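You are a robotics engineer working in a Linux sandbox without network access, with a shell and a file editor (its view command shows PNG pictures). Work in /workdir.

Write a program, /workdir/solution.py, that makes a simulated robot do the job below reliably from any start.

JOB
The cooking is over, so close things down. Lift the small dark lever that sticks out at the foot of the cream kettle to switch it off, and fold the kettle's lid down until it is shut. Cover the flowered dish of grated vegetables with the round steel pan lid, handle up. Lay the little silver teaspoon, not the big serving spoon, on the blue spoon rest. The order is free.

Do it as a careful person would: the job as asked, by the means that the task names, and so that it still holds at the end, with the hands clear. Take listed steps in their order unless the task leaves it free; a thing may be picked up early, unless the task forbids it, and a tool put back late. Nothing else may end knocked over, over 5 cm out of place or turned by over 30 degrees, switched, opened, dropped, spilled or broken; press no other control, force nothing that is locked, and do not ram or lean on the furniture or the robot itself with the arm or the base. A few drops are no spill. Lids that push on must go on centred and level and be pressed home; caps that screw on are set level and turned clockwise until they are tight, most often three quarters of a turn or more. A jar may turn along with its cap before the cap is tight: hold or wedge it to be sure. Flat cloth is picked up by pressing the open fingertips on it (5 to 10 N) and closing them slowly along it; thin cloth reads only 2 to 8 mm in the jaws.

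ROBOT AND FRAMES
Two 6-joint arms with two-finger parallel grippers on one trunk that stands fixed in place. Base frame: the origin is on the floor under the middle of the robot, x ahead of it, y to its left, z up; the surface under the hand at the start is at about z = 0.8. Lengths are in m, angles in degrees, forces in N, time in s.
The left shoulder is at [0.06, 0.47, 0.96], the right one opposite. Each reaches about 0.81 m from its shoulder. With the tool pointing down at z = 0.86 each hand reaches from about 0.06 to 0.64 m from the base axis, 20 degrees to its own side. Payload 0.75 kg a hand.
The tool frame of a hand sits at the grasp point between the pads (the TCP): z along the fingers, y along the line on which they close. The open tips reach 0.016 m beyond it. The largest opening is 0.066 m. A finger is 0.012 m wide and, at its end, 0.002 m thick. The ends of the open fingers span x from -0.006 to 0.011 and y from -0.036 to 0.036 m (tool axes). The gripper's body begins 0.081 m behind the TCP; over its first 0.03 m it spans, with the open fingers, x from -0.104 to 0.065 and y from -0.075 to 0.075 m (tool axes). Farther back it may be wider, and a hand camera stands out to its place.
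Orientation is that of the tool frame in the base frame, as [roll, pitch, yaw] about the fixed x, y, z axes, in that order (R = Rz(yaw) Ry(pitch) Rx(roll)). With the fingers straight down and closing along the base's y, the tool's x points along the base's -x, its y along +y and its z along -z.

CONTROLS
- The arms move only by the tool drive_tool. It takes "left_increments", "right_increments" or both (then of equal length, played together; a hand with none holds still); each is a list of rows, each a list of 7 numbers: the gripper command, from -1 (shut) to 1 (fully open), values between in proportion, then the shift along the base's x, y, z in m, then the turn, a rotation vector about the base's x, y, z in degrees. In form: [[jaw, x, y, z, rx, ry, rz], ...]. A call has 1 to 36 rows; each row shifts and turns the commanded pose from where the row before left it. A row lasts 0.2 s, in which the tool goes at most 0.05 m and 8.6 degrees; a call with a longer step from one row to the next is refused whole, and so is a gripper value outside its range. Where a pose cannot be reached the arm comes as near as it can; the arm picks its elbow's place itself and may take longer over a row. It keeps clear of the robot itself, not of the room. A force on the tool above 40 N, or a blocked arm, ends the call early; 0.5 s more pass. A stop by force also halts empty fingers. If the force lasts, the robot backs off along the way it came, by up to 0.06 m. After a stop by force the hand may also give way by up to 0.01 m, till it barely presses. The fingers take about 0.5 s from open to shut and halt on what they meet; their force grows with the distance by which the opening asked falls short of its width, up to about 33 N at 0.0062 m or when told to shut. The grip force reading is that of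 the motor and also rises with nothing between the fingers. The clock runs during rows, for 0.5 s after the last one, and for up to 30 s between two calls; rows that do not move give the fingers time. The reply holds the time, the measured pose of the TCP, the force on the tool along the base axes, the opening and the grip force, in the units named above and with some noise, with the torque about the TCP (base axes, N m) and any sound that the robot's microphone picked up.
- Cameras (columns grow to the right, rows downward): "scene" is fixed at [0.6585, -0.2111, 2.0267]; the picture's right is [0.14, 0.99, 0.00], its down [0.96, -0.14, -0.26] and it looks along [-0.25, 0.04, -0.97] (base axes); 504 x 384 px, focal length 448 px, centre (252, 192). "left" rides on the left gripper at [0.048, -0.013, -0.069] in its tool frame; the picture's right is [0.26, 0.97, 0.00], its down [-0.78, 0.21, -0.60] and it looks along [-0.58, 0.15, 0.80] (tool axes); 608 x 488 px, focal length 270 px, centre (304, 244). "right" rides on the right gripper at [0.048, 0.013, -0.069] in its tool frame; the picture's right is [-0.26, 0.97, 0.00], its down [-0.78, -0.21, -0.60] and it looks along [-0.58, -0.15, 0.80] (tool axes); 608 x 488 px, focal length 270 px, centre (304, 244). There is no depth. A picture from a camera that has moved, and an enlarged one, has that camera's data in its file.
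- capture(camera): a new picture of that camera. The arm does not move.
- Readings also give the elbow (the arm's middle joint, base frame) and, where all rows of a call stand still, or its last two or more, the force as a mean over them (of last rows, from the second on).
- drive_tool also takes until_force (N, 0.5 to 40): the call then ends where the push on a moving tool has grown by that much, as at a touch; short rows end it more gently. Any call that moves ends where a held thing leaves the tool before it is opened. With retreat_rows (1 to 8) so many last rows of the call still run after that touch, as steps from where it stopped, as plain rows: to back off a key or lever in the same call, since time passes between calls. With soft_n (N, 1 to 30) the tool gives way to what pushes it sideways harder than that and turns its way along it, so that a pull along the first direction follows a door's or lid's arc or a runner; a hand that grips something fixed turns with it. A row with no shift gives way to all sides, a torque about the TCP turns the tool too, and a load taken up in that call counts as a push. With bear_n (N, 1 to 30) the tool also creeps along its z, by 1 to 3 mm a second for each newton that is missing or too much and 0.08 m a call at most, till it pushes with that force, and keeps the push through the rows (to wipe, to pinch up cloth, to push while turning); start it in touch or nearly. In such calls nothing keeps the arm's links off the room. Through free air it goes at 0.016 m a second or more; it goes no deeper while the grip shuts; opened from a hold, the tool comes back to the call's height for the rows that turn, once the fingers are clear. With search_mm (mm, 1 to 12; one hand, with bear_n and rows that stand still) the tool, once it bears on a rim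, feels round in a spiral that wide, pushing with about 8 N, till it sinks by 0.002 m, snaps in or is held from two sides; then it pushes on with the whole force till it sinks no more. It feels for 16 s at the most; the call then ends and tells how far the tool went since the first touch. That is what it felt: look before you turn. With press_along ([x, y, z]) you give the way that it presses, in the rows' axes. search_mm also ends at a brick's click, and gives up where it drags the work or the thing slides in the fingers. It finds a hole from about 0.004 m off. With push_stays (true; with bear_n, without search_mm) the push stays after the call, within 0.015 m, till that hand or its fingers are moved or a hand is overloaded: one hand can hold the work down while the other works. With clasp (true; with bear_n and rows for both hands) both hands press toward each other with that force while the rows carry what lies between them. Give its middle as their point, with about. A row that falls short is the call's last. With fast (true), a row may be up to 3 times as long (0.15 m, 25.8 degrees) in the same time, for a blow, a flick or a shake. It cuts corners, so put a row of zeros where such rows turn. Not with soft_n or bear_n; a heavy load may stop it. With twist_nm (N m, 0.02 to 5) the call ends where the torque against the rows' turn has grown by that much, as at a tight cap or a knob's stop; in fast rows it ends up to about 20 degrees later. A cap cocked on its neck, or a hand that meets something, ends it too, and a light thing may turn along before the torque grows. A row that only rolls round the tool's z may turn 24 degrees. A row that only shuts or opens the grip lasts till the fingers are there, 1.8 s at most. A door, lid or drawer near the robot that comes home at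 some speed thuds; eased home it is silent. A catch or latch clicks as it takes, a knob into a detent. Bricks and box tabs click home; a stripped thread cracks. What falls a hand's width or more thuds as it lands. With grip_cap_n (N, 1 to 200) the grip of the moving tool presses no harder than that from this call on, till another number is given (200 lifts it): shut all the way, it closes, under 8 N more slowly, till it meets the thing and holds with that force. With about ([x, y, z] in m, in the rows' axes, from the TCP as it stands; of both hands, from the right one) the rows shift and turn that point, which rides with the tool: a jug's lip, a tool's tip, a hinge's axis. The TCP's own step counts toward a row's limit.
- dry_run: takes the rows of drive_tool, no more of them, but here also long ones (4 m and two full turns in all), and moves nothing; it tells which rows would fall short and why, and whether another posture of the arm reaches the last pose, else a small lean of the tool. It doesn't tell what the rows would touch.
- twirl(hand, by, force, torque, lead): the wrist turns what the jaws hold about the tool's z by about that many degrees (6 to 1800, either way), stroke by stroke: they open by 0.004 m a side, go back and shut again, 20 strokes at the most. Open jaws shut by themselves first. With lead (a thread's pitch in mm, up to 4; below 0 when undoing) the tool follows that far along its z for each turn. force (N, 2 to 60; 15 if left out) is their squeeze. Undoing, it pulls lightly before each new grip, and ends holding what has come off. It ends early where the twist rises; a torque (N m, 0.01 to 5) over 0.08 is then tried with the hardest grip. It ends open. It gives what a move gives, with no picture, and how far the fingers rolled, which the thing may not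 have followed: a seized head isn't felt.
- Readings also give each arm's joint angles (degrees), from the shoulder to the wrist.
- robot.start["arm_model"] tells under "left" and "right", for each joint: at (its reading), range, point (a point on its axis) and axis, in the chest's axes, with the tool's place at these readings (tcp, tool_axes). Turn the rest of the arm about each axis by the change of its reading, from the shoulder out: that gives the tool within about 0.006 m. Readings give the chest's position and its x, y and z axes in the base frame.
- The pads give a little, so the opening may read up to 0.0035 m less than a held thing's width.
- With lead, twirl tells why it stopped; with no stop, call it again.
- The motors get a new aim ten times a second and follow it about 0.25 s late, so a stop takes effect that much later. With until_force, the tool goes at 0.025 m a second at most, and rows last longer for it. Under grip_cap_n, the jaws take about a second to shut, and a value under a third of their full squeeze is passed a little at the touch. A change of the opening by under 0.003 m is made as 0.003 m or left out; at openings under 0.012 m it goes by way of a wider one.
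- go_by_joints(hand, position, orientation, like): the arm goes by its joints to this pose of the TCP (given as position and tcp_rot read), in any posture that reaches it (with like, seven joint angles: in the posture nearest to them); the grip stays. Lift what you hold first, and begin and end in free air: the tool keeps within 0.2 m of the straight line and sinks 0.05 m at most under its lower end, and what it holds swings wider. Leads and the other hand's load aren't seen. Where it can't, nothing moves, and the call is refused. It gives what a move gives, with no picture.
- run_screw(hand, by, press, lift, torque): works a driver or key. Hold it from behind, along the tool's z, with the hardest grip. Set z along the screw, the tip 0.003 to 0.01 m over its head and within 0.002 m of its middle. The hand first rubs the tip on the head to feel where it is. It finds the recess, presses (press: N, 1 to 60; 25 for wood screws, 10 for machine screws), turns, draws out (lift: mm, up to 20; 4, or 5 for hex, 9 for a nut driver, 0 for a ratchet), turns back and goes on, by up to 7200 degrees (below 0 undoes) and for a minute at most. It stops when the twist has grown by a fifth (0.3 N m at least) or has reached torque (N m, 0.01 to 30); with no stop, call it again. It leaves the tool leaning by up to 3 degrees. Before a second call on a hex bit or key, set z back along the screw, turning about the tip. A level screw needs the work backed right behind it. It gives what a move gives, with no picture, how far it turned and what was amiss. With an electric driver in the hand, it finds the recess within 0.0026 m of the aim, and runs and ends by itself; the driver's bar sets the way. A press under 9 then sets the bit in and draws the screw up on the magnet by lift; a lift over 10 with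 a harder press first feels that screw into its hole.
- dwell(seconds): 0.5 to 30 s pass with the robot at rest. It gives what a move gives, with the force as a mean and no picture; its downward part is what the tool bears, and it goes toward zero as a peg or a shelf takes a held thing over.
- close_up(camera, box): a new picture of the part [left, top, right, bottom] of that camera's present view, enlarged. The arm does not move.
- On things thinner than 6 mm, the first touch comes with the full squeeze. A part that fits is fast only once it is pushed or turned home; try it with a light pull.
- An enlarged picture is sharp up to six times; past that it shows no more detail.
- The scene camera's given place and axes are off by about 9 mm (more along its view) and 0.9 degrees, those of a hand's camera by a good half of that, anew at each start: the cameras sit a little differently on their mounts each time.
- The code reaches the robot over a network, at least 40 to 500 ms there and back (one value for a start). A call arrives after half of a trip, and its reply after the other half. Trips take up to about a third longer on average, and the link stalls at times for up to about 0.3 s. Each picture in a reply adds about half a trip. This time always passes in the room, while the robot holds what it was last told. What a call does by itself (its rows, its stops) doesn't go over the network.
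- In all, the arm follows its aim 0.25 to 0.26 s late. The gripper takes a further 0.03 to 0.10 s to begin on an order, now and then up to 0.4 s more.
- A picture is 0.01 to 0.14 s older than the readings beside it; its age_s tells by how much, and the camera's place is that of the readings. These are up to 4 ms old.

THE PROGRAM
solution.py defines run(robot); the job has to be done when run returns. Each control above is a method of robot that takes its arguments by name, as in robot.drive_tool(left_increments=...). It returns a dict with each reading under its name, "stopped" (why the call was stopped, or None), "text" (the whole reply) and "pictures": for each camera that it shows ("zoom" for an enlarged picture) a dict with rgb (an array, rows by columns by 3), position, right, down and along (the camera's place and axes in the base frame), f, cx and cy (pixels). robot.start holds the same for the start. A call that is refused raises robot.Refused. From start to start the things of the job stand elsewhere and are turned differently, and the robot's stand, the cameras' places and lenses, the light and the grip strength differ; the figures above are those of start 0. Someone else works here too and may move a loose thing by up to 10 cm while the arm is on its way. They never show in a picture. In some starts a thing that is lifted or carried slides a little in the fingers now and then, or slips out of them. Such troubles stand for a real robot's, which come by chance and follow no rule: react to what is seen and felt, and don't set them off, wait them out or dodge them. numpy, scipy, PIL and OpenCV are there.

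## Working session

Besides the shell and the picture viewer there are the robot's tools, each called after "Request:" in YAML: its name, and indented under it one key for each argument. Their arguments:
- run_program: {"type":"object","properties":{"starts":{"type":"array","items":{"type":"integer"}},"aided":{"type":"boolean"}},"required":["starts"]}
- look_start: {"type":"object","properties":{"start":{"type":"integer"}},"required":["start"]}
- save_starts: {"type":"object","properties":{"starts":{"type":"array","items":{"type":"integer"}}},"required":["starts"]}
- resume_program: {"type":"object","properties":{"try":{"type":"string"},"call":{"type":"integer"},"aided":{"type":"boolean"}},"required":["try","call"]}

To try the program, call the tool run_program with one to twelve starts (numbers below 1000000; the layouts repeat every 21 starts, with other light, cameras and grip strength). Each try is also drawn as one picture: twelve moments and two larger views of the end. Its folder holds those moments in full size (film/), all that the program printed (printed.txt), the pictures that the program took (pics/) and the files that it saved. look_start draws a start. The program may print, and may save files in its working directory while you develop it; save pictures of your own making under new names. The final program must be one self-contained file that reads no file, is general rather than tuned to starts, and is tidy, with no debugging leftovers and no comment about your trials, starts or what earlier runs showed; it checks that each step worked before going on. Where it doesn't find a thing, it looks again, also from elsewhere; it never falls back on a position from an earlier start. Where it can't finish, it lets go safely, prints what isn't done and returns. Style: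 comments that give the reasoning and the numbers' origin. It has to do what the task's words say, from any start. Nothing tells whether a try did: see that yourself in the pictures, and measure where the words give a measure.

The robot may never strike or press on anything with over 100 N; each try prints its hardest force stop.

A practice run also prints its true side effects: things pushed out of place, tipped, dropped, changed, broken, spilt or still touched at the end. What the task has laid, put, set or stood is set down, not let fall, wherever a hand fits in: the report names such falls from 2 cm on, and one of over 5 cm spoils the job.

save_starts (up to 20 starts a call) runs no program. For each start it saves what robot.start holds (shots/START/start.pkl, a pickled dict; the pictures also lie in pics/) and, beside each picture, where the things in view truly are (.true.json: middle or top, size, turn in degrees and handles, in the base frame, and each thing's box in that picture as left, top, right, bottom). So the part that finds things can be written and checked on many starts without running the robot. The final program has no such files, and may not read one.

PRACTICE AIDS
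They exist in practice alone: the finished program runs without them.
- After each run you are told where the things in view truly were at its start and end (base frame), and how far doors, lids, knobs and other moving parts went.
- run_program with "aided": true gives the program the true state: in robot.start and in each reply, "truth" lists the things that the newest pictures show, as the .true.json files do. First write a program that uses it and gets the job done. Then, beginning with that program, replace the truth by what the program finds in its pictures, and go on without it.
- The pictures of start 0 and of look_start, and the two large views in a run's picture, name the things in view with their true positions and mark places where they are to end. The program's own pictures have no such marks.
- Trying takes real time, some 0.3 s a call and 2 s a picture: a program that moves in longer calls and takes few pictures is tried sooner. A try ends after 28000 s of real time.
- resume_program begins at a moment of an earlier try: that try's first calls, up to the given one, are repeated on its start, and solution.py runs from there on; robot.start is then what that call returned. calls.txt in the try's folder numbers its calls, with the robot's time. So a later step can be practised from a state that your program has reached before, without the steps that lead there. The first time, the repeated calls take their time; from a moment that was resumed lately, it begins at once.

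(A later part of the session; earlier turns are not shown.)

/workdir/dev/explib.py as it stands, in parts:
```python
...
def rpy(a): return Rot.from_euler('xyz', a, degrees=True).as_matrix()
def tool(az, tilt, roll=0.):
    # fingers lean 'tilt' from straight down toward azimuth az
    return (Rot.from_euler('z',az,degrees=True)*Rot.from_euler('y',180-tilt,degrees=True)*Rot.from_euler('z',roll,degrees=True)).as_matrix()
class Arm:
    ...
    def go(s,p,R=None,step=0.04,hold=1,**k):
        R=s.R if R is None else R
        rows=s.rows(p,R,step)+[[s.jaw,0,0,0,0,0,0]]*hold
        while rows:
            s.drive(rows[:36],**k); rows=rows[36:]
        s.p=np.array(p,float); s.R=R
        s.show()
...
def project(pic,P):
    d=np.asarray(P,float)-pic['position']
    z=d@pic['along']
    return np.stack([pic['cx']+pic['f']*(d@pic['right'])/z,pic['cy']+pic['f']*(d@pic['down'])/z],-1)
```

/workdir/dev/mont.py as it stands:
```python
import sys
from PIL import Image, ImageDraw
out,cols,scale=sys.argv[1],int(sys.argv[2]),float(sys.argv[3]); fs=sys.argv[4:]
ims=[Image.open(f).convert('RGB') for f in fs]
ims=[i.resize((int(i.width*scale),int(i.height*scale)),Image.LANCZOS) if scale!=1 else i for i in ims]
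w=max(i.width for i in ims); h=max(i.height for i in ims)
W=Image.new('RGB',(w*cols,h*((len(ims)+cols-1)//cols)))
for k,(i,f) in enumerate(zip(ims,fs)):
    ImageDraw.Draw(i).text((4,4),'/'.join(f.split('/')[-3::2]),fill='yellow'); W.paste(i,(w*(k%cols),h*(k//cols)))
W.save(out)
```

View /workdir/tmp/m.png

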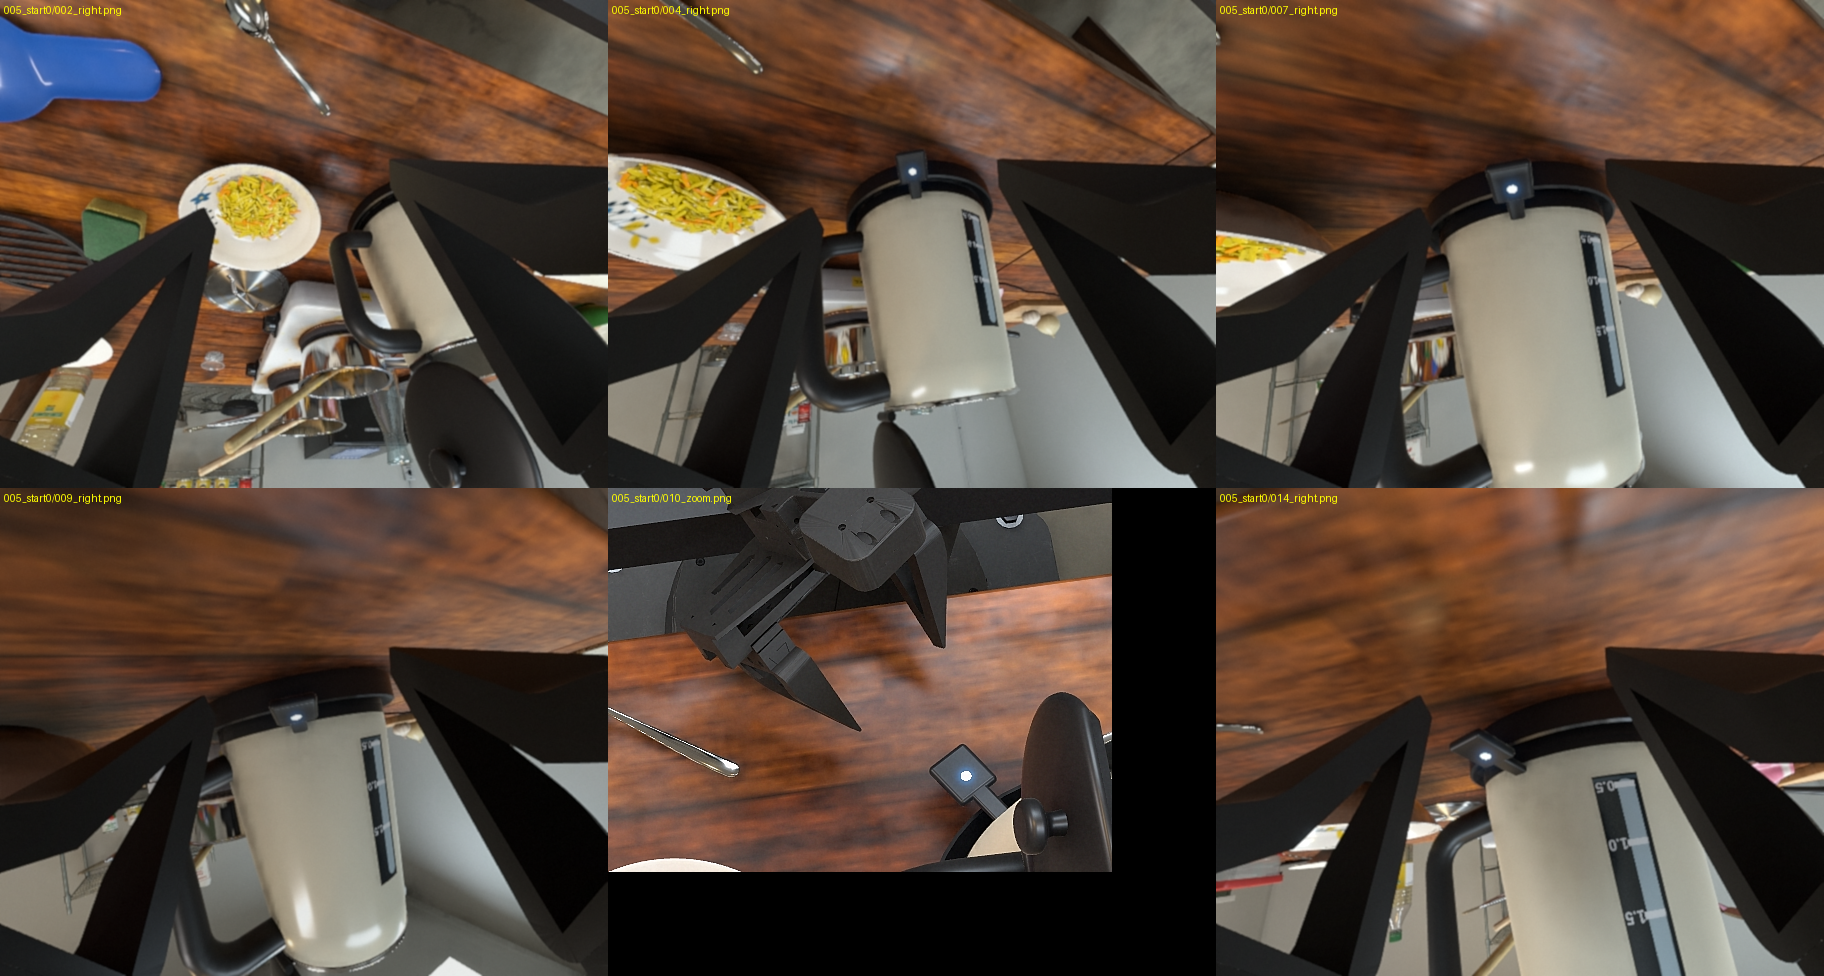

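View /workdir/tmp/m2.png

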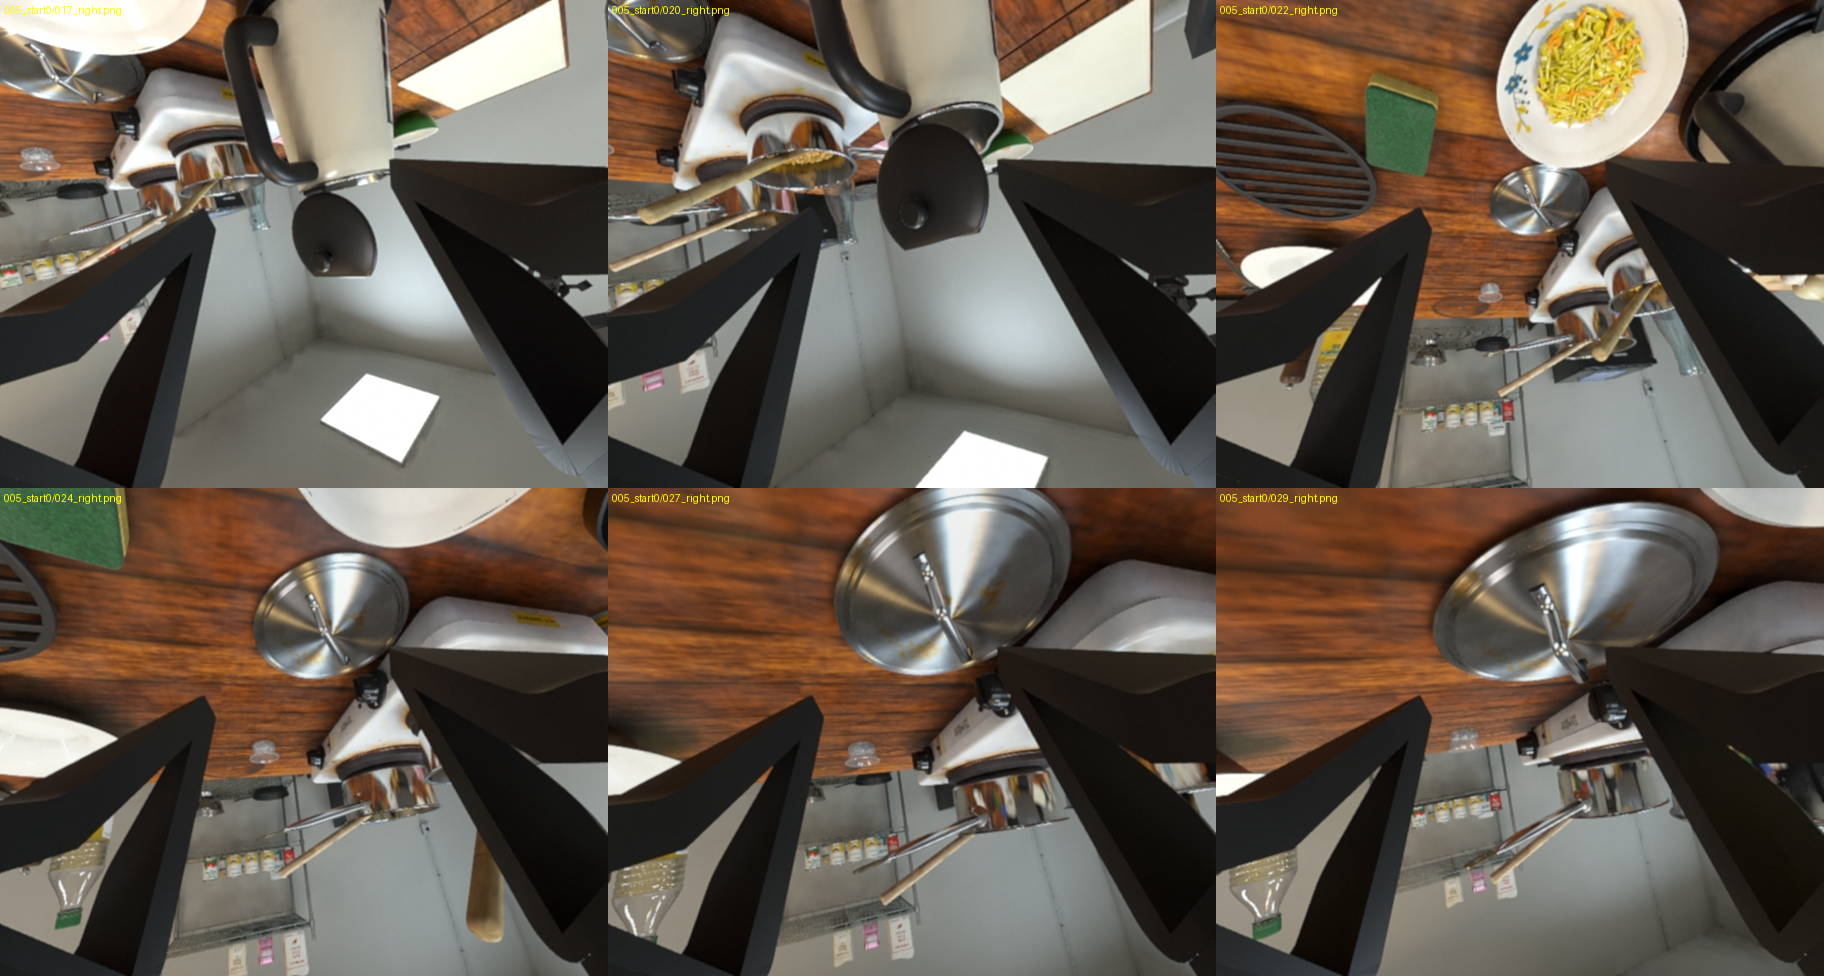

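View /workdir/tmp/m3.png

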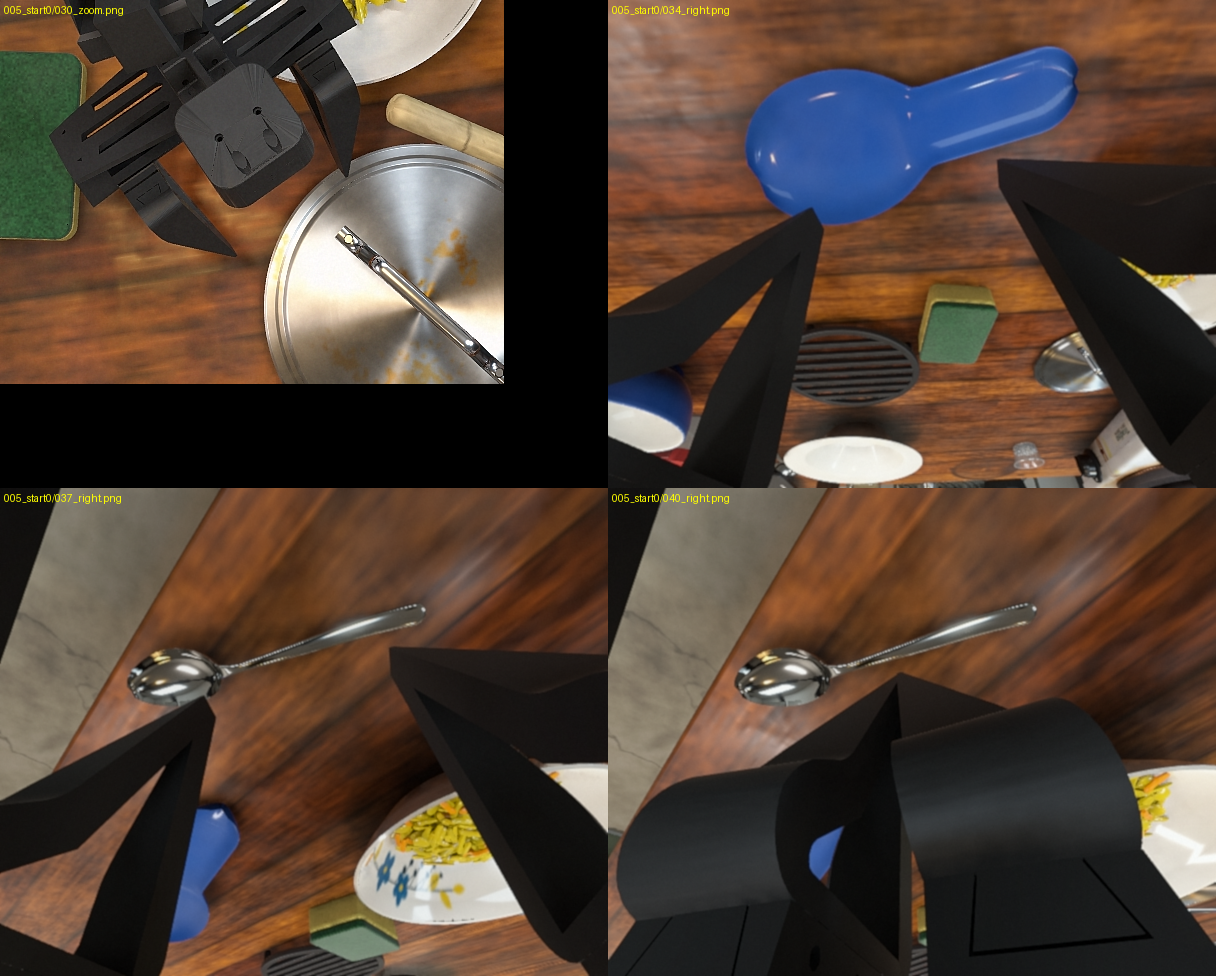

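```bash
cd /workdir; cat > tmp/a.py <<'E'
import sys; sys.path.insert(0,'dev')
from explib import *
import cv2
out=pickle.load(open('runs/005_start0/out.pkl','rb'))
print(out[0].keys())
T={}
for o in out:
    for t in o.get('truth',[]): T[t['name']]=t
for n,t in T.items(): print(t)
ims=[]
for s in range(0,12):
    d=pickle.load(open(f'shots/{s}/start.pkl','rb')); p=d['pictures']['right']
    R=rpy(d['right_tcp_rot'])
    print(s,R.T@(p['position']-d['right_position']),R.T@p['right'],R.T@p['along'],p['f'],p['cx'],p['cy'],p['rgb'].shape)
    im=p['rgb'].copy()
    for y in (-.033,.033):
        for x in (-.006,.011):
            u,v=project(p,d['right_position']+R@[x,y,.016]); cv2.circle(im,(int(u),int(v)),2,(0,255,0),-1)
    ims.append(im[120:330,120:500])
W=np.vstack([np.hstack(ims[i:i+4]) for i in (0,4,8)])
cv2.imwrite('tmp/m.png',W[...,::-1])
E
python3 tmp/a.py
```

```text
dict_keys(['stopped', 'text', 'taken', 'truth', 'pictures', 'cmd'])
{'name': 'kettle switch', 'centre': [0.344, -0.025, 0.829], 'handles': [[0.339, -0.028, 0.831]], 'moves': 'turns', 'axis': [0.5, -0.87, 0.0], 'pivot': [0.377, -0.006, 0.838], 'now': 14.0, 'shut_open': [0.0, 14.0]}
{'name': 'kettle lid', 'centre': [0.441, -0.023, 1.072], 'handles': [[0.44, -0.044, 1.092]], 'moves': 'turns', 'axis': [1.0, 0.0, 0.0], 'pivot': [0.44, -0.032, 1.015], 'now': 81.7, 'shut_open': [0.0, 82.0]}
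{'name': 'steel pan lid', 'centre': [0.66, -0.182, 0.817], 'size': [0.164, 0.164, 0.035], 'yaw': -90.0, 'tilt': 0, 'foot_top_z': [0.8, 0.835], 'handles': [[0.66, -0.182, 0.831]]}
{'name': 'flowered bowl', 'centre': [0.46, -0.2, 0.825], 'size': [0.175, 0.172, 0.05], 'yaw': -90.0, 'tilt': 0, 'foot_top_z': [0.8, 0.85]}
{'name': 'teaspoon', 'centre': [0.281, -0.203, 0.807], 'size': [0.14, 0.029, 0.014], 'yaw': -123.0, 'tilt': 0, 'foot_top_z': [0.8, 0.814], 'handles': [[0.291, -0.187, 0.807]]}
{'name': 'spoon rest', 'centre': [0.349, -0.418, 0.814], 'size': [0.218, 0.095, 0.028], 'yaw': -77.0, 'tilt': 0, 'foot_top_z': [0.8, 0.828]}
{'name': 'kettle', 'centre': [0.44, -0.002, 0.914], 'size': [0.219, 0.156, 0.196], 'yaw': -90.0, 'tilt': 0, 'foot_top_z': [0.816, 1.012], 'handles': [[0.44, -0.095, 0.929]]}
{'name': 'kettle base', 'centre': [0.44, 0.03, 0.811], 'size': [0.179, 0.179, 0.023], 'yaw': -90.0, 'tilt': 0, 'foot_top_z': [0.8, 0.823]}
{'name': 'sponge', 'centre': [0.55, -0.38, 0.816], 'corners': [[0.599, -0.358, 0.803], [0.511, -0.343, 0.803], [0.501, -0.402, 0.817], [0.589, -0.417, 0.829]], 'top_z': 0.832}
{'name': 'place mat', 'centre': [0.362, 0.555, 0.803], 'size': [0.42, 0.25, 0.006], 'yaw': -90.0, 'tilt': 0, 'foot_top_z': [0.8, 0.806]}
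{'name': 'broad wooden spoon', 'centre': [0.639, -0.07, 0.973], 'size': [0.316, 0.057, 0.016], 'yaw': -117.0, 'tilt': 32, 'foot_top_z': [0.88, 1.065], 'handles': [[0.615, -0.119, 1.008]]}
{'name': 'small saucepan', 'centre': [0.648, 0.057, 0.929], 'size': [0.261, 0.258, 0.09], 'yaw': -90.0, 'tilt': 0, 'foot_top_z': [0.884, 0.974], 'handles': [[0.585, 0.116, 0.952]]}
{'name': 'turmeric tub lid', 'centre': [0.616, 0.166, 0.832], 'size': [0.073, 0.073, 0.01], 'yaw': -70.0, 'tilt': 0, 'foot_top_z': [0.827, 0.837]}
{'name': 'small plate knob', 'centre': [0.711, -0.126, 0.842], 'handles': [[0.711, -0.127, 0.842]], 'moves': 'turns', 'axis': [0.01, -1.0, 0.0], 'pivot': [0.711, -0.116, 0.842], 'now': -0.0, 'shut_open': [0.0, -250.0]}
{'name': 'trivet', 'centre': [0.635, -0.51, 0.809], 'size': [0.18, 0.18, 0.018], 'yaw': -90.0, 'tilt': 0, 'foot_top_z': [0.8, 0.818]}
{'name': 'two-plate hob', 'centre': [0.82, 0.012, 0.842], 'size': [0.253, 0.465, 0.084], 'yaw': -89.0, 'tilt': 0, 'foot_top_z': [0.8, 0.884]}
{'name': 'large plate knob', 'centre': [0.954, -0.123, 0.842], 'handles': [[0.954, -0.124, 0.842]], 'moves': 'turns', 'axis': [0.01, -1.0, 0.0], 'pivot': [0.954, -0.113, 0.842], 'now': -0.0, 'shut_open': [0.0, -250.0]}
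{'name': 'portion cup', 'centre': [0.976, -0.217, 0.815], 'size': [0.054, 0.054, 0.03], 'yaw': -90.0, 'tilt': 0, 'foot_top_z': [0.8, 0.83]}
0 [ 0.0478  0.0139 -0.0684] [-0.2571  0.9664  0.0007] [-0.5755 -0.1538  0.8032] 270.4 304.0 244.0 (488, 608, 3)
1 [ 0.0489  0.0127 -0.0687] [-0.2557  0.9667 -0.0014] [-0.5778 -0.1517  0.8019] 270.4 304.0 244.0 (488, 608, 3)
2 [ 0.0484  0.0119 -0.0685] [-0.2553  0.9669 -0.0001] [-0.5771 -0.1523  0.8024] 270.4 304.0 244.0 (488, 608, 3)
3 [ 0.0475  0.0116 -0.0683] [-0.257   0.9665 -0.0005] [-0.5775 -0.1531  0.8019] 270.4 304.0 244.0 (488, 608, 3)
4 [ 0.0485  0.0118 -0.0685] [-0.2569  0.9665 -0.0004] [-0.5766 -0.153   0.8025] 270.4 304.0 244.0 (488, 608, 3)
5 [ 0.0483  0.0136 -0.0685] [-0.2575  0.9662 -0.0001] [-0.5778 -0.1538  0.8015] 270.4 304.0 244.0 (488, 608, 3)
6 [ 0.0469  0.0124 -0.069 ] [-0.2558  0.9668 -0.0008] [-0.5759 -0.1516  0.8034] 270.4 304.0 244.0 (488, 608, 3)
7 [ 0.0474  0.0137 -0.0686] [-0.2576  0.9662 -0.0019] [-0.5769 -0.1522  0.8026] 270.4 304.0 244.0 (488, 608, 3)
8 [ 0.047   0.0121 -0.0686] [-0.2561  0.9666  0.0012] [-0.5774 -0.154   0.8019] 270.4 304.0 244.0 (488, 608, 3)
9 [ 0.0468  0.0124 -0.0684] [-0.2577  0.9663 -0.0017] [-0.577  -0.1524  0.8024] 270.4 304.0 244.0 (488, 608, 3)
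10 [ 0.0481  0.0117 -0.0684] [-0.2548  0.967   0.    ] [-0.5778 -0.1523  0.8018] 270.4 304.0 244.0 (488, 608, 3)
11 [ 0.0488  0.0139 -0.068 ] [-0.2551  0.9669  0.0008] [-0.5776 -0.153   0.8019] 270.4 304.0 244.0 (488, 608, 3)
```

View /workdir/tmp/m.png

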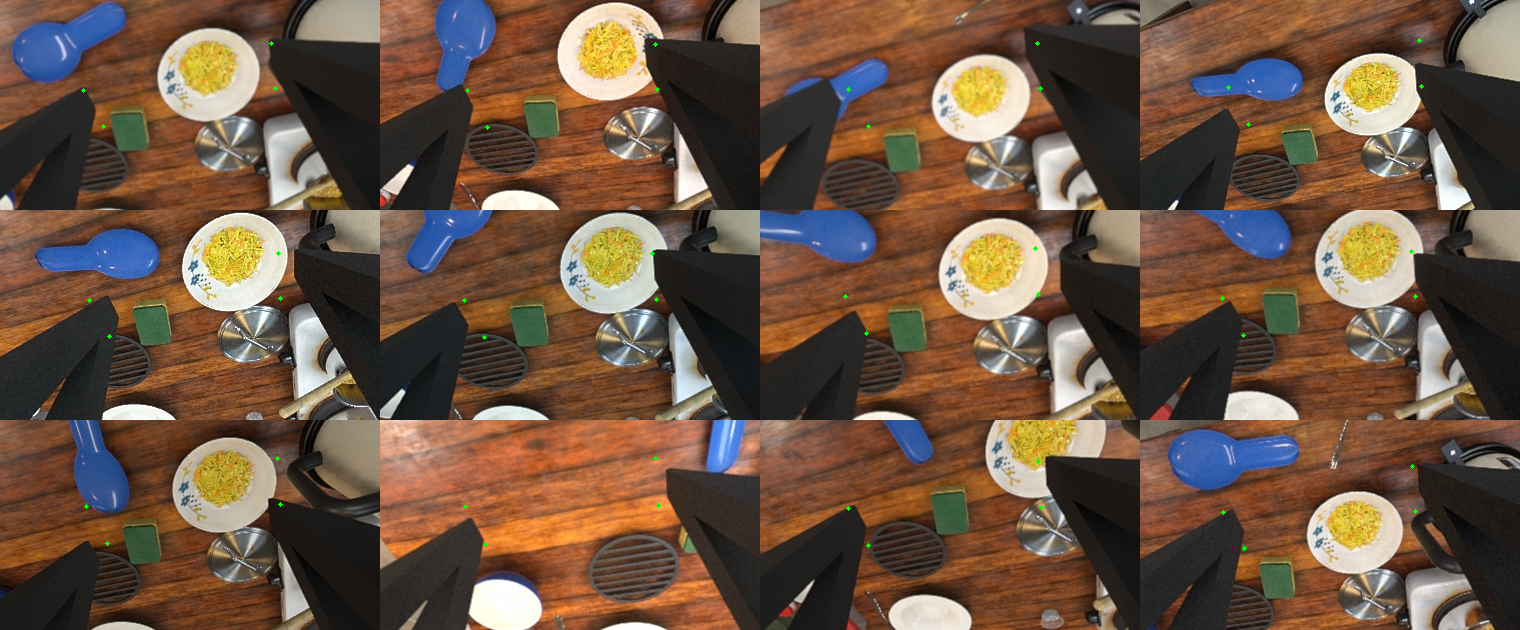

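```bash
cd /workdir; cat > dev/e3.py <<'E'
def run(robot):
    T={t['name']:t for t in robot.start['truth']}
    out=[]; tiles=[]
    a=Arm(robot)
    def cap(tag=''):
        x=robot.capture(camera='right'); x['cmd']=(a.p,a.R); x['read']=a.last; x['tag']=tag; out.append(x)
    sc=robot.start['pictures']['scene']
    def zoom(P,r):
        u,v=project(sc,P); u=np.clip(u,r,504-r); v=np.clip(v,r*.762,384-r*.762)
        return robot.close_up(camera='scene',box=[int(u-r),int(v-r*.762),int(u+r),int(v+r*.762)])
    sw=np.array(T['kettle switch']['centre']); lid=np.array(T['steel pan lid']['centre']); sp=np.array(T['teaspoon']['centre']); bw=np.array(T['flowered bowl']['centre']); rs=np.array(T['spoon rest']['centre'])
    a.go([0.25,-0.45,1.1],tool(0,0)); a.go([0.2,-0.7,1.1],tool(-45,0))
    print(robot.dry_run(right_increments=[[1,0.1,0.1,0,0,0,0],[1,1.,0,0,0,0,0]]))
    tiles.append(robot.capture(camera='scene'))
    for P in ([0.36,-0.42,.8],[0.36,-0.02,.8],[0.64,-0.42,.8],[0.64,-0.05,.8]):
        tiles.append(zoom(P,sc['f']*0.22))
    for n in ('kettle','steel pan lid','teaspoon','spoon rest','flowered bowl'):
        tiles.append(zoom(T[n]['centre'] if n in T else sw+[.096,.023,.085],sc['f']*(0.13 if n=='kettle' else 0.11)))
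    a.go([0.33,-0.58,0.95],tool(-20,-20),hold=3); cap('jaw')
    for j in (0.3,-0.4,-1): a.jaw=j; a.go(a.p,hold=3); cap('jaw')
    a.jaw=1
    a.go(rs+[0,0,.12],tool(0,0),hold=3); cap()
    a.go(rs+[0,0,.05],tool(0,0),hold=3); cap()
    a.go(rs+[0,0,.06],tool(70,0),hold=3); cap()
    a.go(rs+[0,0,.06],tool(-70,0),hold=3); cap()
    a.go(sp+[0,0,.12],tool(0,0),hold=3); cap()
    a.go(sp+[0,0,.04],tool(0,0),hold=3); cap()
    a.go(sp+[-0.01,-0.01,.11],tool(90,0),hold=3); cap()
    a.go(sw+[-0.07,-0.05,0.10],tool(35,20),hold=3); cap()
    a.go(sw+[-0.05,-0.035,0.05],tool(35,35),hold=3); cap()
    a.go(sw+[-0.03,-0.02,0.02],tool(30,35),hold=3); cap()
    a.go(sw+[-0.06,-0.04,0.06],tool(30,35),hold=3); cap()
    a.go(sw+[-0.06,-0.15,0.2],tool(50,40),hold=3); cap()
    a.go([0.42,-0.3,1.0],tool(25,10),hold=3); cap()
    a.go(lid+[-0.12,-0.1,.12],tool(28,25),hold=3); cap()
    a.go(lid+[-0.06,-0.05,.08],tool(30,38),hold=3); cap()
    a.go(lid+[-0.03,-0.025,.05],tool(32,45),hold=3); cap()
    a.go(lid+[-0.12,-0.1,.1],tool(28,40),hold=3); cap()
    a.go(bw+[0,-0.02,.1],tool(28,40),hold=3); cap()
    a.go(bw+[0,0,.06],tool(28,40),hold=3); cap()
    a.go([0.4,-0.35,1.1],tool(20,40))
    # gripper silhouettes
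    a.go([0.5,-0.42,1.1],tool(10,90),hold=3); x=zoom(a.pos-[.08,0,0],sc['f']*0.17); x['read']=a.last; tiles.append(x)
    a.go([0.5,-0.42,1.1],tool(10,90,90),hold=3); x=zoom(a.pos-[.08,0,0],sc['f']*0.17); x['read']=a.last; tiles.append(x)
    pickle.dump((robot.start,tiles,out),open('out.pkl','wb'))
E
cat dev/explib.py dev/e3.py > solution.py
```

```text
(no output)
```

Request:
run_program:
  starts: [0,2,3]
  aided: true

```text
start 0: the program ran to its end; ended at 73 s after 64 calls; force stops 0; side effects: none; picture: runs/006_start0/film.png
truly, at the start (base frame, m): kettle switch middle [0.344, -0.025, 0.829], turned to 14.0 degrees (shut 0.0, open 14.0); kettle lid middle [0.441, -0.023, 1.072], turned to 81.7 degrees (shut 0.0, open 82.0); steel pan lid middle [0.66, -0.182, 0.817], turned -90.0 degrees; flowered bowl middle [0.46, -0.2, 0.825], turned -90.0 degrees; teaspoon middle [0.281, -0.203, 0.807], turned -123.0 degrees; spoon rest middle [0.349, -0.418, 0.814], turned -77.0 degrees; place mat middle [0.362, 0.555, 0.803], turned -90.0 degrees; kettle middle [0.44, -0.002, 0.914], turned -90.0 degrees
truly, at the end (base frame, m): kettle switch middle [0.344, -0.025, 0.829], turned to 14.0 degrees (shut 0.0, open 14.0); kettle lid middle [0.441, -0.023, 1.072], turned to 81.7 degrees (shut 0.0, open 82.0); steel pan lid middle [0.615, -0.224, 0.817], turned -89.0 degrees; flowered bowl middle [0.46, -0.2, 0.825], turned -90.0 degrees; teaspoon middle [0.281, -0.203, 0.807], turned -123.0 degrees; spoon rest middle [0.349, -0.418, 0.814], turned -77.0 degrees; sponge middle [0.55, -0.38, 0.816]; trivet middle [0.635, -0.51, 0.809], turned -90.0 degrees; place mat middle [0.362, 0.555, 0.803], turned -90.0 degrees; broad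 wooden spoon middle [0.639, -0.07, 0.973], turned -117.0 degrees
truly, parts that move: kettle switch turns from 0 (shut) to 14 (open) degrees: 14 at the start, 14 to 14 on the way, 14 at the end; kettle lid turns from 0 (shut) to 82 (open) degrees: 81.7 at the start, 81.7 to 81.7 on the way, 81.7 at the end; small plate knob turns from 0 (shut) to -250 (open) degrees: -0 at the start, -0 to -0 on the way, -0 at the end; large plate knob turns from 0 (shut) to -250 (open) degrees: -0 at the start, -0 to -0 on the way, -0 at the end
659 0.1 q [50.2, 3.0, 0.0, 116.7, 0.9, 62.8, -39.8] None []
t 40.6 cmd [ 0.274 -0.075  0.929] err [-2.5 -8.  -2. ] rerr [-0.2  0.6  0.2] F [-5.1, -13.4, -0.8] w 0.0659 0.0 q [65.6, 10.2, 0.0, 105.3, -12.7, 48.3, 37.6] None []
t 42.5 cmd [ 0.294 -0.06   0.879] err [ 2.2 -1.2  6.6] rerr [ 0.5 -0.   0.2] F [0.3, 2.0, 6.4] w 0.0659 0.1 q [67.3, 14.9, 0.0, 113.5, -42.0, 26.8, 66.1] None []
t 44.2 cmd [ 0.314 -0.045  0.849] err [-3.8 -3.9 -0.6] rerr [-0.   0.3  0.8] F [-4.9, -13.8, 2.6] w 0.0659 0.1 q [67.1, 22.7, 0.0, 109.4, -48.0, 26.8, 76.0] None []
t 46.1 cmd [ 0.284 -0.065  0.889] err [  1.   -2.  -11.3] rerr [-0.8  0.6  0.4] F [6.3, 13.8, -6.2] w 0.0659 0.0 q [69.8, 15.5, 0.0, 113.7, -44.1, 31.1, 73.7] None []
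t 48.6 cmd [ 0.284 -0.175  1.029] err [-1.8 -2.6 -5.7] rerr [-0.5  1.1  0.5] F [5.0, 9.3, -0.9] w 0.0659 0.0 q [53.6, -19.9, 0.0, 126.1, -2.7, 35.0, 4.9] None []
t 51.3 cmd [ 0.42 -0.3   1.  ] err [-3.8 -4.3 -1.7] rerr [0.9 0.5 0.1] F [-13.7, -4.3, -6.4] w 0.0659 0.0 q [24.4, 1.1, 0.0, 101.1, 1.2, 67.9, -1.0] None []
t 53.6 cmd [ 0.54  -0.282  0.937] err [-9.1 -1.7 -2.4] rerr [0.3 1.  0.2] F [-15.8, -4.9, -0.6] w 0.0659 0.0 q [20.0, 17.5, 0.0, 94.4, 5.8, 44.3, -11.5] None []
t 55.7 cmd [ 0.6   -0.232  0.897] err [-6.1 -4.7 -3.5] rerr [0.3 1.3 0.4] F [-15.0, -5.6, 2.2] w 0.0659 0.1 q [21.6, 29.2, 0.0, 88.6, 13.5, 26.3, -18.6] None []
t 57.6 cmd [ 0.63  -0.207  0.867] err [-5.7 -2.7 -5. ] rerr [0.3 1.4 0.6] F [-14.6, -4.5, 4.3] w 0.0659 0.1 q [22.2, 37.3, 0.0, 84.2, 28.0, 17.0, -33.8] None []
t 59.9 cmd [ 0.54  -0.282  0.917] err [ -1.8   0.  -15. ] rerr [-0.1  1.7  0.6] F [15.3, 4.9, -5.8] w 0.0659 0.1 q [18.9, 17.0, 0.0, 107.7, 21.0, 18.5, -27.2] None []
t 62.0 cmd [ 0.46  -0.22   0.925] err [ -1.1  -3.7 -12.7] rerr [-0.8  1.7  0.4] F [13.6, 7.1, -4.6] w 0.0659 0.0 q [32.8, 8.7, 0.0, 117.7, -9.4, 15.9, 12.5] None []
t 63.9 cmd [ 0.46  -0.2    0.885] err [-0.9 -4.7  2.5] rerr [0.2 0.2 0.3] F [-0.9, 0.7, 5.6] w 0.0659 0.0 q [35.4, 13.2, 0.0, 118.1, -25.8, 10.1, 31.1] None []
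t 66.6 cmd [ 0.4  -0.35  1.1 ] err [-2.2 -4.7 -8.3] rerr [-0.   1.6  0.5] F [1.4, 0.4, -9.8] w 0.0659 0.1 q [17.5, -23.8, 0.0, 115.8, 3.1, 49.7, -4.1] None []
t 68.4 cmd [ 0.5  -0.42  1.1 ] err [-42.7  28.7   5.2] rerr [-5.2 19.2  4.9] F [2.3, -1.9, 4.4] w 0.0659 0.1 q [8.1, -24.5, 0.0, 130.8, 60.1, 7.3, -63.2] None []
t 72.5 cmd [ 0.5  -0.42  1.1 ] err [-39.9  25.2   3.8] rerr [-1.1 -4.6 19.5] F [3.3, -0.2, 5.9] w 0.0659 0.1 q [-5.9, -14.1, 0.0, 139.9, 132.3, 51.7, -55.7] None []

start 2: the program ran to its end; ended at 67 s after 64 calls; force stops 0; side effects: none; picture: runs/006_start2/film.png
truly, at the start (base frame, m): kettle switch middle [0.344, 0.075, 0.829], turned to 14.0 degrees (shut 0.0, open 14.0); kettle lid middle [0.441, 0.077, 1.072], turned to 81.7 degrees (shut 0.0, open 82.0); steel pan lid middle [0.66, -0.082, 0.817], turned -90.0 degrees; flowered bowl middle [0.46, -0.1, 0.825], turned -90.0 degrees; teaspoon middle [0.299, -0.051, 0.807], turned 111.0 degrees; spoon rest middle [0.39, -0.357, 0.814], turned -77.0 degrees; place mat middle [0.362, 0.655, 0.803], turned -90.0 degrees; kettle middle [0.44, 0.098, 0.914], turned -90.0 degrees
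truly, at the end (base frame, m): kettle switch middle [0.344, 0.075, 0.829], turned to 14.0 degrees (shut 0.0, open 14.0); kettle lid middle [0.441, 0.077, 1.072], turned to 81.7 degrees (shut 0.0, open 82.0); steel pan lid middle [0.66, -0.082, 0.817], turned -90.0 degrees; flowered bowl middle [0.46, -0.1, 0.825], turned -90.0 degrees; teaspoon middle [0.299, -0.051, 0.807], turned 111.0 degrees; spoon rest middle [0.39, -0.357, 0.814], turned -77.0 degrees; sponge middle [0.55, -0.28, 0.816]; trivet middle [0.635, -0.41, 0.809], turned -90.0 degrees; place mat middle [0.362, 0.655, 0.803], turned -90.0 degrees; cereal bowl middle [0.63, -0.67, 0.834], turned -90.0 degrees
truly, parts that move: kettle switch turns from 0 (shut) to 14 (open) degrees: 14 at the start, 14 to 14 on the way, 14 at the end; kettle lid turns from 0 (shut) to 82 (open) degrees: 81.7 at the start, 81.7 to 81.7 on the way, 81.7 at the end; small plate knob turns from 0 (shut) to -250 (open) degrees: -0 at the start, -0 to -0 on the way, -0 at the end; large plate knob turns from 0 (shut) to -250 (open) degrees: -0 at the start, -0 to -0 on the way, -0 at the end
0.5, -0.4, -6.9] w 0.0653 0.0 q [60.2, 26.9, 0.0, 83.0, 1.2, 73.0, -29.8] None []
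t 37.3 cmd [0.274 0.025 0.929] err [-1.1 -5.6 -1.1] rerr [0.  0.6 0.3] F [-5.3, -16.6, 0.5] w 0.0653 0.0 q [70.5, 27.0, 0.0, 79.2, -12.8, 58.1, 40.5] None []
t 39.0 cmd [0.294 0.04  0.879] err [ 0.9 -3.5  2.2] rerr [0.5 0.3 0.1] F [0.8, 2.4, 5.6] w 0.0653 0.0 q [72.1, 29.6, 0.0, 89.6, -34.6, 36.5, 60.9] None []
t 40.4 cmd [0.314 0.055 0.849] err [-3.6 -4.7 -1.7] rerr [0.  0.6 0.9] F [-5.5, -17.8, 2.3] w 0.0653 0.0 q [71.5, 36.9, 0.0, 83.6, -36.6, 37.7, 65.8] None []
t 42.1 cmd [0.284 0.035 0.889] err [ -0.8  -5.2 -18.5] rerr [-1.3  1.   0.5] F [6.1, 16.7, -6.0] w 0.0653 0.1 q [74.0, 30.6, 0.0, 89.5, -36.4, 40.7, 67.3] None []
t 44.3 cmd [ 0.284 -0.075  1.029] err [ -0.9   0.9 -10.2] rerr [-0.9  1.1  0.7] F [5.9, 12.0, -1.8] w 0.0653 0.0 q [64.2, -2.7, 0.0, 109.7, -14.0, 36.0, 22.2] None []
t 47.0 cmd [ 0.42 -0.3   1.  ] err [-3.8 -1.5  2.1] rerr [0.9 0.6 0.5] F [-9.9, -3.5, -4.2] w 0.0653 0.1 q [24.7, 1.2, 0.0, 100.3, 1.3, 68.6, -1.1] None []
t 49.3 cmd [ 0.54  -0.182  0.937] err [-5.4 -5.2 -1.1] rerr [0.2 1.  0.4] F [-13.7, -9.7, -0.7] w 0.0653 0.1 q [30.9, 25.7, 0.0, 81.1, -0.5, 49.1, 2.9] None []
t 51.1 cmd [ 0.6   -0.132  0.897] err [-5.6 -4.  -2.9] rerr [0.2 1.  0.7] F [-12.4, -7.7, 2.3] w 0.0653 0.2 q [32.1, 37.5, 0.0, 73.8, -0.6, 31.6, 2.0] None []
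t 52.8 cmd [ 0.63  -0.107  0.867] err [-5.4 -5.5 -4.2] rerr [-0.1  1.4  0.4] F [-16.6, -9.5, 3.8] w 0.0653 0.2 q [32.2, 45.4, 0.0, 68.5, 1.6, 22.4, -1.3] None []
t 54.9 cmd [ 0.54  -0.182  0.917] err [ -3.8  -1.6 -16.3] rerr [-0.2  1.9  0.9] F [13.6, 7.3, -5.6] w 0.0653 0.1 q [31.4, 23.6, 0.0, 97.2, -2.6, 21.1, 4.8] None []
t 56.7 cmd [ 0.46  -0.12   0.925] err [ -1.9  -3.8 -14.6] rerr [-0.6  1.6  0.6] F [12.6, 9.9, -4.3] w 0.0653 0.0 q [44.7, 18.6, 0.0, 103.2, -25.4, 23.0, 36.5] None []
t 58.4 cmd [ 0.46  -0.1    0.885] err [-3.1 -7.  -0.7] rerr [0.1 0.7 0.4] F [-7.2, -7.9, 3.6] w 0.0653 0.0 q [46.5, 22.9, 0.0, 102.7, -34.8, 19.7, 47.5] None []
t 61.0 cmd [ 0.4  -0.35  1.1 ] err [-0.9  0.1 -8.6] rerr [-0.2  1.9  0.8] F [1.8, 2.0, -8.7] w 0.0653 0.1 q [18.5, -23.2, 0.0, 115.3, 2.4, 49.8, -3.1] None []
t 62.7 cmd [ 0.5  -0.42  1.1 ] err [-43.1  29.6   6.8] rerr [-5.3 19.3  5.2] F [-0.1, -2.4, 4.7] w 0.0653 0.0 q [8.1, -24.6, 0.0, 130.5, 58.2, 7.8, -61.4] None []
t 66.5 cmd [ 0.5  -0.42  1.1 ] err [-41.8  26.3   5.8] rerr [-1.2 -4.8 19.5] F [-0.9, -0.7, 7.9] w 0.0653 0.0 q [-5.6, -14.7, 0.0, 140.1, 132.6, 51.5, -55.7] None []

start 3: the program ran to its end; ended at 72 s after 64 calls; force stops 0; side effects: none; picture: runs/006_start3/film.png
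truly, at the start (base frame, m): kettle switch middle [0.394, -0.025, 0.829], turned to 14.0 degrees (shut 0.0, open 14.0); kettle lid middle [0.491, -0.023, 1.072], turned to 81.7 degrees (shut 0.0, open 82.0); steel pan lid middle [0.71, -0.182, 0.817], turned -90.0 degrees; flowered bowl middle [0.51, -0.2, 0.825], turned -90.0 degrees; teaspoon middle [0.314, -0.176, 0.807], turned -99.0 degrees; spoon rest middle [0.422, -0.421, 0.814], turned 79.0 degrees; place mat middle [0.412, 0.555, 0.803], turned -90.0 degrees; kettle middle [0.49, -0.001, 0.914], turned -90.0 degrees
truly, at the end (base frame, m): kettle switch middle [0.394, -0.025, 0.829], turned to 14.0 degrees (shut 0.0, open 14.0); kettle lid middle [0.491, -0.023, 1.072], turned to 81.7 degrees (shut 0.0, open 82.0); steel pan lid middle [0.71, -0.182, 0.817], turned -90.0 degrees; flowered bowl middle [0.51, -0.2, 0.825], turned -90.0 degrees; teaspoon middle [0.314, -0.176, 0.807], turned -99.0 degrees; spoon rest middle [0.422, -0.421, 0.814], turned 79.0 degrees; sponge middle [0.6, -0.38, 0.816]; trivet middle [0.685, -0.51, 0.809], turned -90.0 degrees; place mat middle [0.412, 0.555, 0.803], turned -90.0 degrees
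truly, parts that move: kettle switch turns from 0 (shut) to 14 (open) degrees: 14 at the start, 14 to 14 on the way, 14 at the end; kettle lid turns from 0 (shut) to 82 (open) degrees: 81.7 at the start, 81.7 to 81.7 on the way, 81.7 at the end; small plate knob turns from 0 (shut) to -250 (open) degrees: -0 at the start, -0 to -0 on the way, -0 at the end; large plate knob turns from 0 (shut) to -250 (open) degrees: -0 at the start, -0 to -0 on the way, -0 at the end
1.3, -7.6] w 0.0659 0.0 q [48.8, 9.8, 0.0, 107.8, 1.1, 64.8, -41.4] None []
t 40.0 cmd [ 0.324 -0.075  0.929] err [-3.  -6.1 -2.6] rerr [-0.2  0.6  0.1] F [-5.9, -12.1, 0.5] w 0.0659 0.0 q [59.4, 14.4, 0.0, 99.3, -10.3, 48.9, 29.9] None []
t 41.9 cmd [ 0.344 -0.06   0.879] err [-0.4 -2.8  2.3] rerr [ 0.2 -0.2  0.3] F [1.8, 2.1, 5.4] w 0.0659 0.1 q [60.9, 18.3, 0.0, 108.9, -36.5, 24.6, 55.3] None []
t 43.5 cmd [ 0.364 -0.045  0.849] err [-4.  -5.3 -2.1] rerr [0.3 0.  0.7] F [-6.7, -12.0, 3.9] w 0.0659 0.1 q [60.8, 25.8, 0.0, 104.4, -43.2, 24.7, 66.1] None []
t 45.4 cmd [ 0.334 -0.065  0.889] err [ -1.3  -4.8 -13.6] rerr [-0.8  0.5  0.2] F [7.1, 11.8, -7.4] w 0.0659 0.2 q [63.1, 18.3, 0.0, 109.8, -40.6, 28.4, 64.9] None []
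t 47.8 cmd [ 0.334 -0.175  1.029] err [-0.8 -1.3 -7.1] rerr [-0.3  1.4  0.4] F [8.6, 9.9, 3.2] w 0.0659 0.1 q [45.1, -13.2, 0.0, 120.3, 7.0, 34.3, -9.3] None []
t 50.5 cmd [ 0.42 -0.3   1.  ] err [-4.8 -0.7 -1. ] rerr [0.8 0.2 0.4] F [-11.8, -4.6, -4.8] w 0.0659 0.0 q [25.0, 1.1, 0.0, 101.1, 0.9, 67.7, -0.6] None []
t 52.9 cmd [ 0.59  -0.282  0.937] err [-6.7 -2.2 -4.4] rerr [0.6 1.2 0.5] F [-16.1, -3.4, -0.5] w 0.0659 0.0 q [17.6, 26.7, 0.0, 80.0, 7.0, 49.9, -14.1] None []
t 55.0 cmd [ 0.65  -0.232  0.897] err [-6.  -4.4 -6.1] rerr [0.4 1.5 0.4] F [-15.9, -6.1, 1.4] w 0.0659 0.1 q [19.5, 38.0, 0.0, 73.3, 13.6, 33.2, -19.6] None []
t 56.8 cmd [ 0.68  -0.207  0.867] err [-5.6 -4.7 -7.8] rerr [0.2 1.4 0.4] F [-18.0, -5.3, 4.5] w 0.0659 0.1 q [20.1, 46.0, 0.0, 68.1, 22.5, 24.5, -29.0] None []
t 59.1 cmd [ 0.59  -0.282  0.917] err [ -3.8  -1.4 -17.8] rerr [0.3 1.7 0.5] F [13.8, 5.6, -5.6] w 0.0659 0.0 q [16.6, 24.5, 0.0, 96.2, 21.4, 22.9, -28.5] None []
t 61.1 cmd [ 0.51  -0.22   0.925] err [ -4.3  -3.6 -15.4] rerr [-0.3  1.8  0.4] F [14.5, 6.4, -2.7] w 0.0659 0.1 q [28.9, 15.3, 0.0, 108.6, 0.4, 17.8, 0.3] None []
t 63.0 cmd [ 0.51  -0.2    0.885] err [-3.7 -3.8  1.1] rerr [0.5 0.1 0.4] F [0.1, -2.8, 5.0] w 0.0659 0.1 q [31.4, 19.2, 0.0, 108.8, -7.6, 12.1, 10.1] None []
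t 65.7 cmd [ 0.4  -0.35  1.1 ] err [ 0.  -0.3 -9.3] rerr [0.1 1.6 0.7] F [2.0, 1.8, -8.1] w 0.0659 0.1 q [18.3, -23.2, 0.0, 115.5, 2.7, 49.3, -3.3] None []
t 67.5 cmd [ 0.5  -0.42  1.1 ] err [-42.1  29.4   4.9] rerr [-5.3 19.1  5. ] F [0.9, -2.2, 4.2] w 0.0659 0.0 q [8.3, -24.3, 0.0, 130.8, 61.8, 7.0, -64.9] None []
t 71.5 cmd [ 0.5  -0.42  1.1 ] err [-40.3  26.    4. ] rerr [-1.5 -4.3 19.3] F [0.5, 0.3, 6.0] w 0.0659 0.1 q [-5.6, -14.5, 0.0, 139.9, 132.3, 50.9, -55.7] None []
```

```bash
cd /workdir; ls runs
```

```text
002_start1
004_start0
005_start0
006_start0
006_start2
006_start3
```

```bash
cd /workdir; cat > tmp/a.py <<'E'
import sys; sys.path.insert(0,'dev')
from explib import *
st,tiles,out=pickle.load(open('runs/006_start0/out.pkl','rb'))
for o in out:
    print(o['read']['time'],o['read']['right_position'],[t['centre'] for t in o['truth'] if t['name']=='steel pan lid'])
print(out[0]['text'],out[0]['taken'])
E
python3 tmp/a.py; sed -n 3p runs/006_start0/printed.txt | cut -c1-1500; F=($(ls runs/006_start0/pics/*zoom.png)); python3 dev/mont.py tmp/m.png 3 1 ${F[@]:0:4} ${F[@]:9:2}
```

```text
9.3 [0.3234, -0.5805, 0.955] [[0.66, -0.182, 0.817]]
11.2 [0.3241, -0.5804, 0.9549] [[0.66, -0.182, 0.817]]
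13.1 [0.3244, -0.5805, 0.9548] [[0.66, -0.182, 0.817]]
15.0 [0.3249, -0.5809, 0.9545] [[0.66, -0.182, 0.817]]
17.5 [0.3458, -0.4204, 0.9352] [[0.66, -0.182, 0.817]]
19.3 [0.3473, -0.4207, 0.8694] [[0.66, -0.182, 0.817]]
22.8 [0.3417, -0.4205, 0.873] [[0.66, -0.182, 0.817]]
28.2 [0.3455, -0.4199, 0.8728] [[0.66, -0.182, 0.817]]
31.7 [0.2786, -0.2076, 0.9286] [[0.66, -0.182, 0.817]]
33.5 [0.2822, -0.2036, 0.8519] [[0.66, -0.182, 0.817]]
37.5 [0.2673, -0.2171, 0.9079] [[0.66, -0.182, 0.817]]
40.6 [0.2715, -0.083, 0.927] [[0.66, -0.182, 0.817]]
42.5 [0.2962, -0.0612, 0.8856] [[0.66, -0.182, 0.817]]
44.2 [0.3102, -0.0489, 0.8484] [[0.66, -0.182, 0.817]]
46.1 [0.285, -0.067, 0.8777] [[0.66, -0.182, 0.817]]
48.6 [0.2822, -0.1776, 1.0233] [[0.66, -0.182, 0.817]]
51.3 [0.4162, -0.3043, 0.9983] [[0.66, -0.182, 0.817]]
53.6 [0.5309, -0.2837, 0.9346] [[0.66, -0.182, 0.817]]
55.7 [0.5939, -0.2367, 0.8935] [[0.66, -0.182, 0.817]]
57.6 [0.6243, -0.2097, 0.862] [[0.615, -0.224, 0.817]]
59.9 [0.5382, -0.282, 0.902] [[0.615, -0.224, 0.817]]
62.0 [0.4589, -0.2237, 0.9123] [[0.615, -0.224, 0.817]]
63.9 [0.4591, -0.2047, 0.8875] [[0.615, -0.224, 0.817]]
taken 
{'stopped': None, 'text': 'right hand would fall short: row 2 (row 2: the arm is stretched; short by 0.754 m and 0.0 degrees; no clear posture reaches the last pose from here)', 'right hand would fall short': 'row 2 (row 2: the arm is stretched; short by 0.754 m and 0.0 degrees; no clear posture reaches the last pose from here)', 'truth': [{'name': 'kettle switch', 'centre': [0.344, -0.025, 0.829], 'handles': [[0.339, -0.028, 0.831]], 'moves': 'turns', 'axis': [0.5, -0.87, 0.0], 'pivot': [0.377, -0.006, 0.838], 'now': 14.0, 'shut_open': [0.0, 14.0]}, {'name': 'kettle lid', 'centre': [0.441, -0.023, 1.072], 'handles': [[0.44, -0.044, 1.092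]], 'moves': 'turns', 'axis': [1.0, 0.0, 0.0], 'pivot': [0.44, -0.032, 1.015], 'now': 81.7, 'shut_open': [0.0, 82.0]}, {'name': 'steel pan lid', 'centre': [0.66, -0.182, 0.817], 'size': [0.164, 0.164, 0.035], 'yaw': -90.0, 'tilt': 0, 'foot_top_z': [0.8, 0.835], 'handles': [[0.66, -0.182, 0.831]]}, {'name': 'flowered bowl', 'centre': [0.46, -0.2, 0.825], 'size': [0.175, 0.172, 0.05], 'yaw': -90.0, 'tilt': 0, 'foot_top_z': [0.8, 0.85]}, {'name': 'teaspoon', 'centre': [0.281, -0.203, 0.807], 'size': [0.14, 0.029, 0.014], 'yaw': -123.0, 'tilt': 0, 'foot_top_z': [0.8, 0.814], 'handles': [[0.291, -0.187, 0.807]]}, {'name': 'spoon rest', 'centre': [0.349, -0.418, 0.814], 'size': [0.218, 0.095, 0.028], 'yaw': -77.0, 'tilt': 0, 'foot_top_z': [0.8, 0.828]}, {'name': 'place mat', 'centre': [0.362, 0.555, 0.803], 'size': [0.42, 0.25, 0.006], 'yaw': -90.0
```

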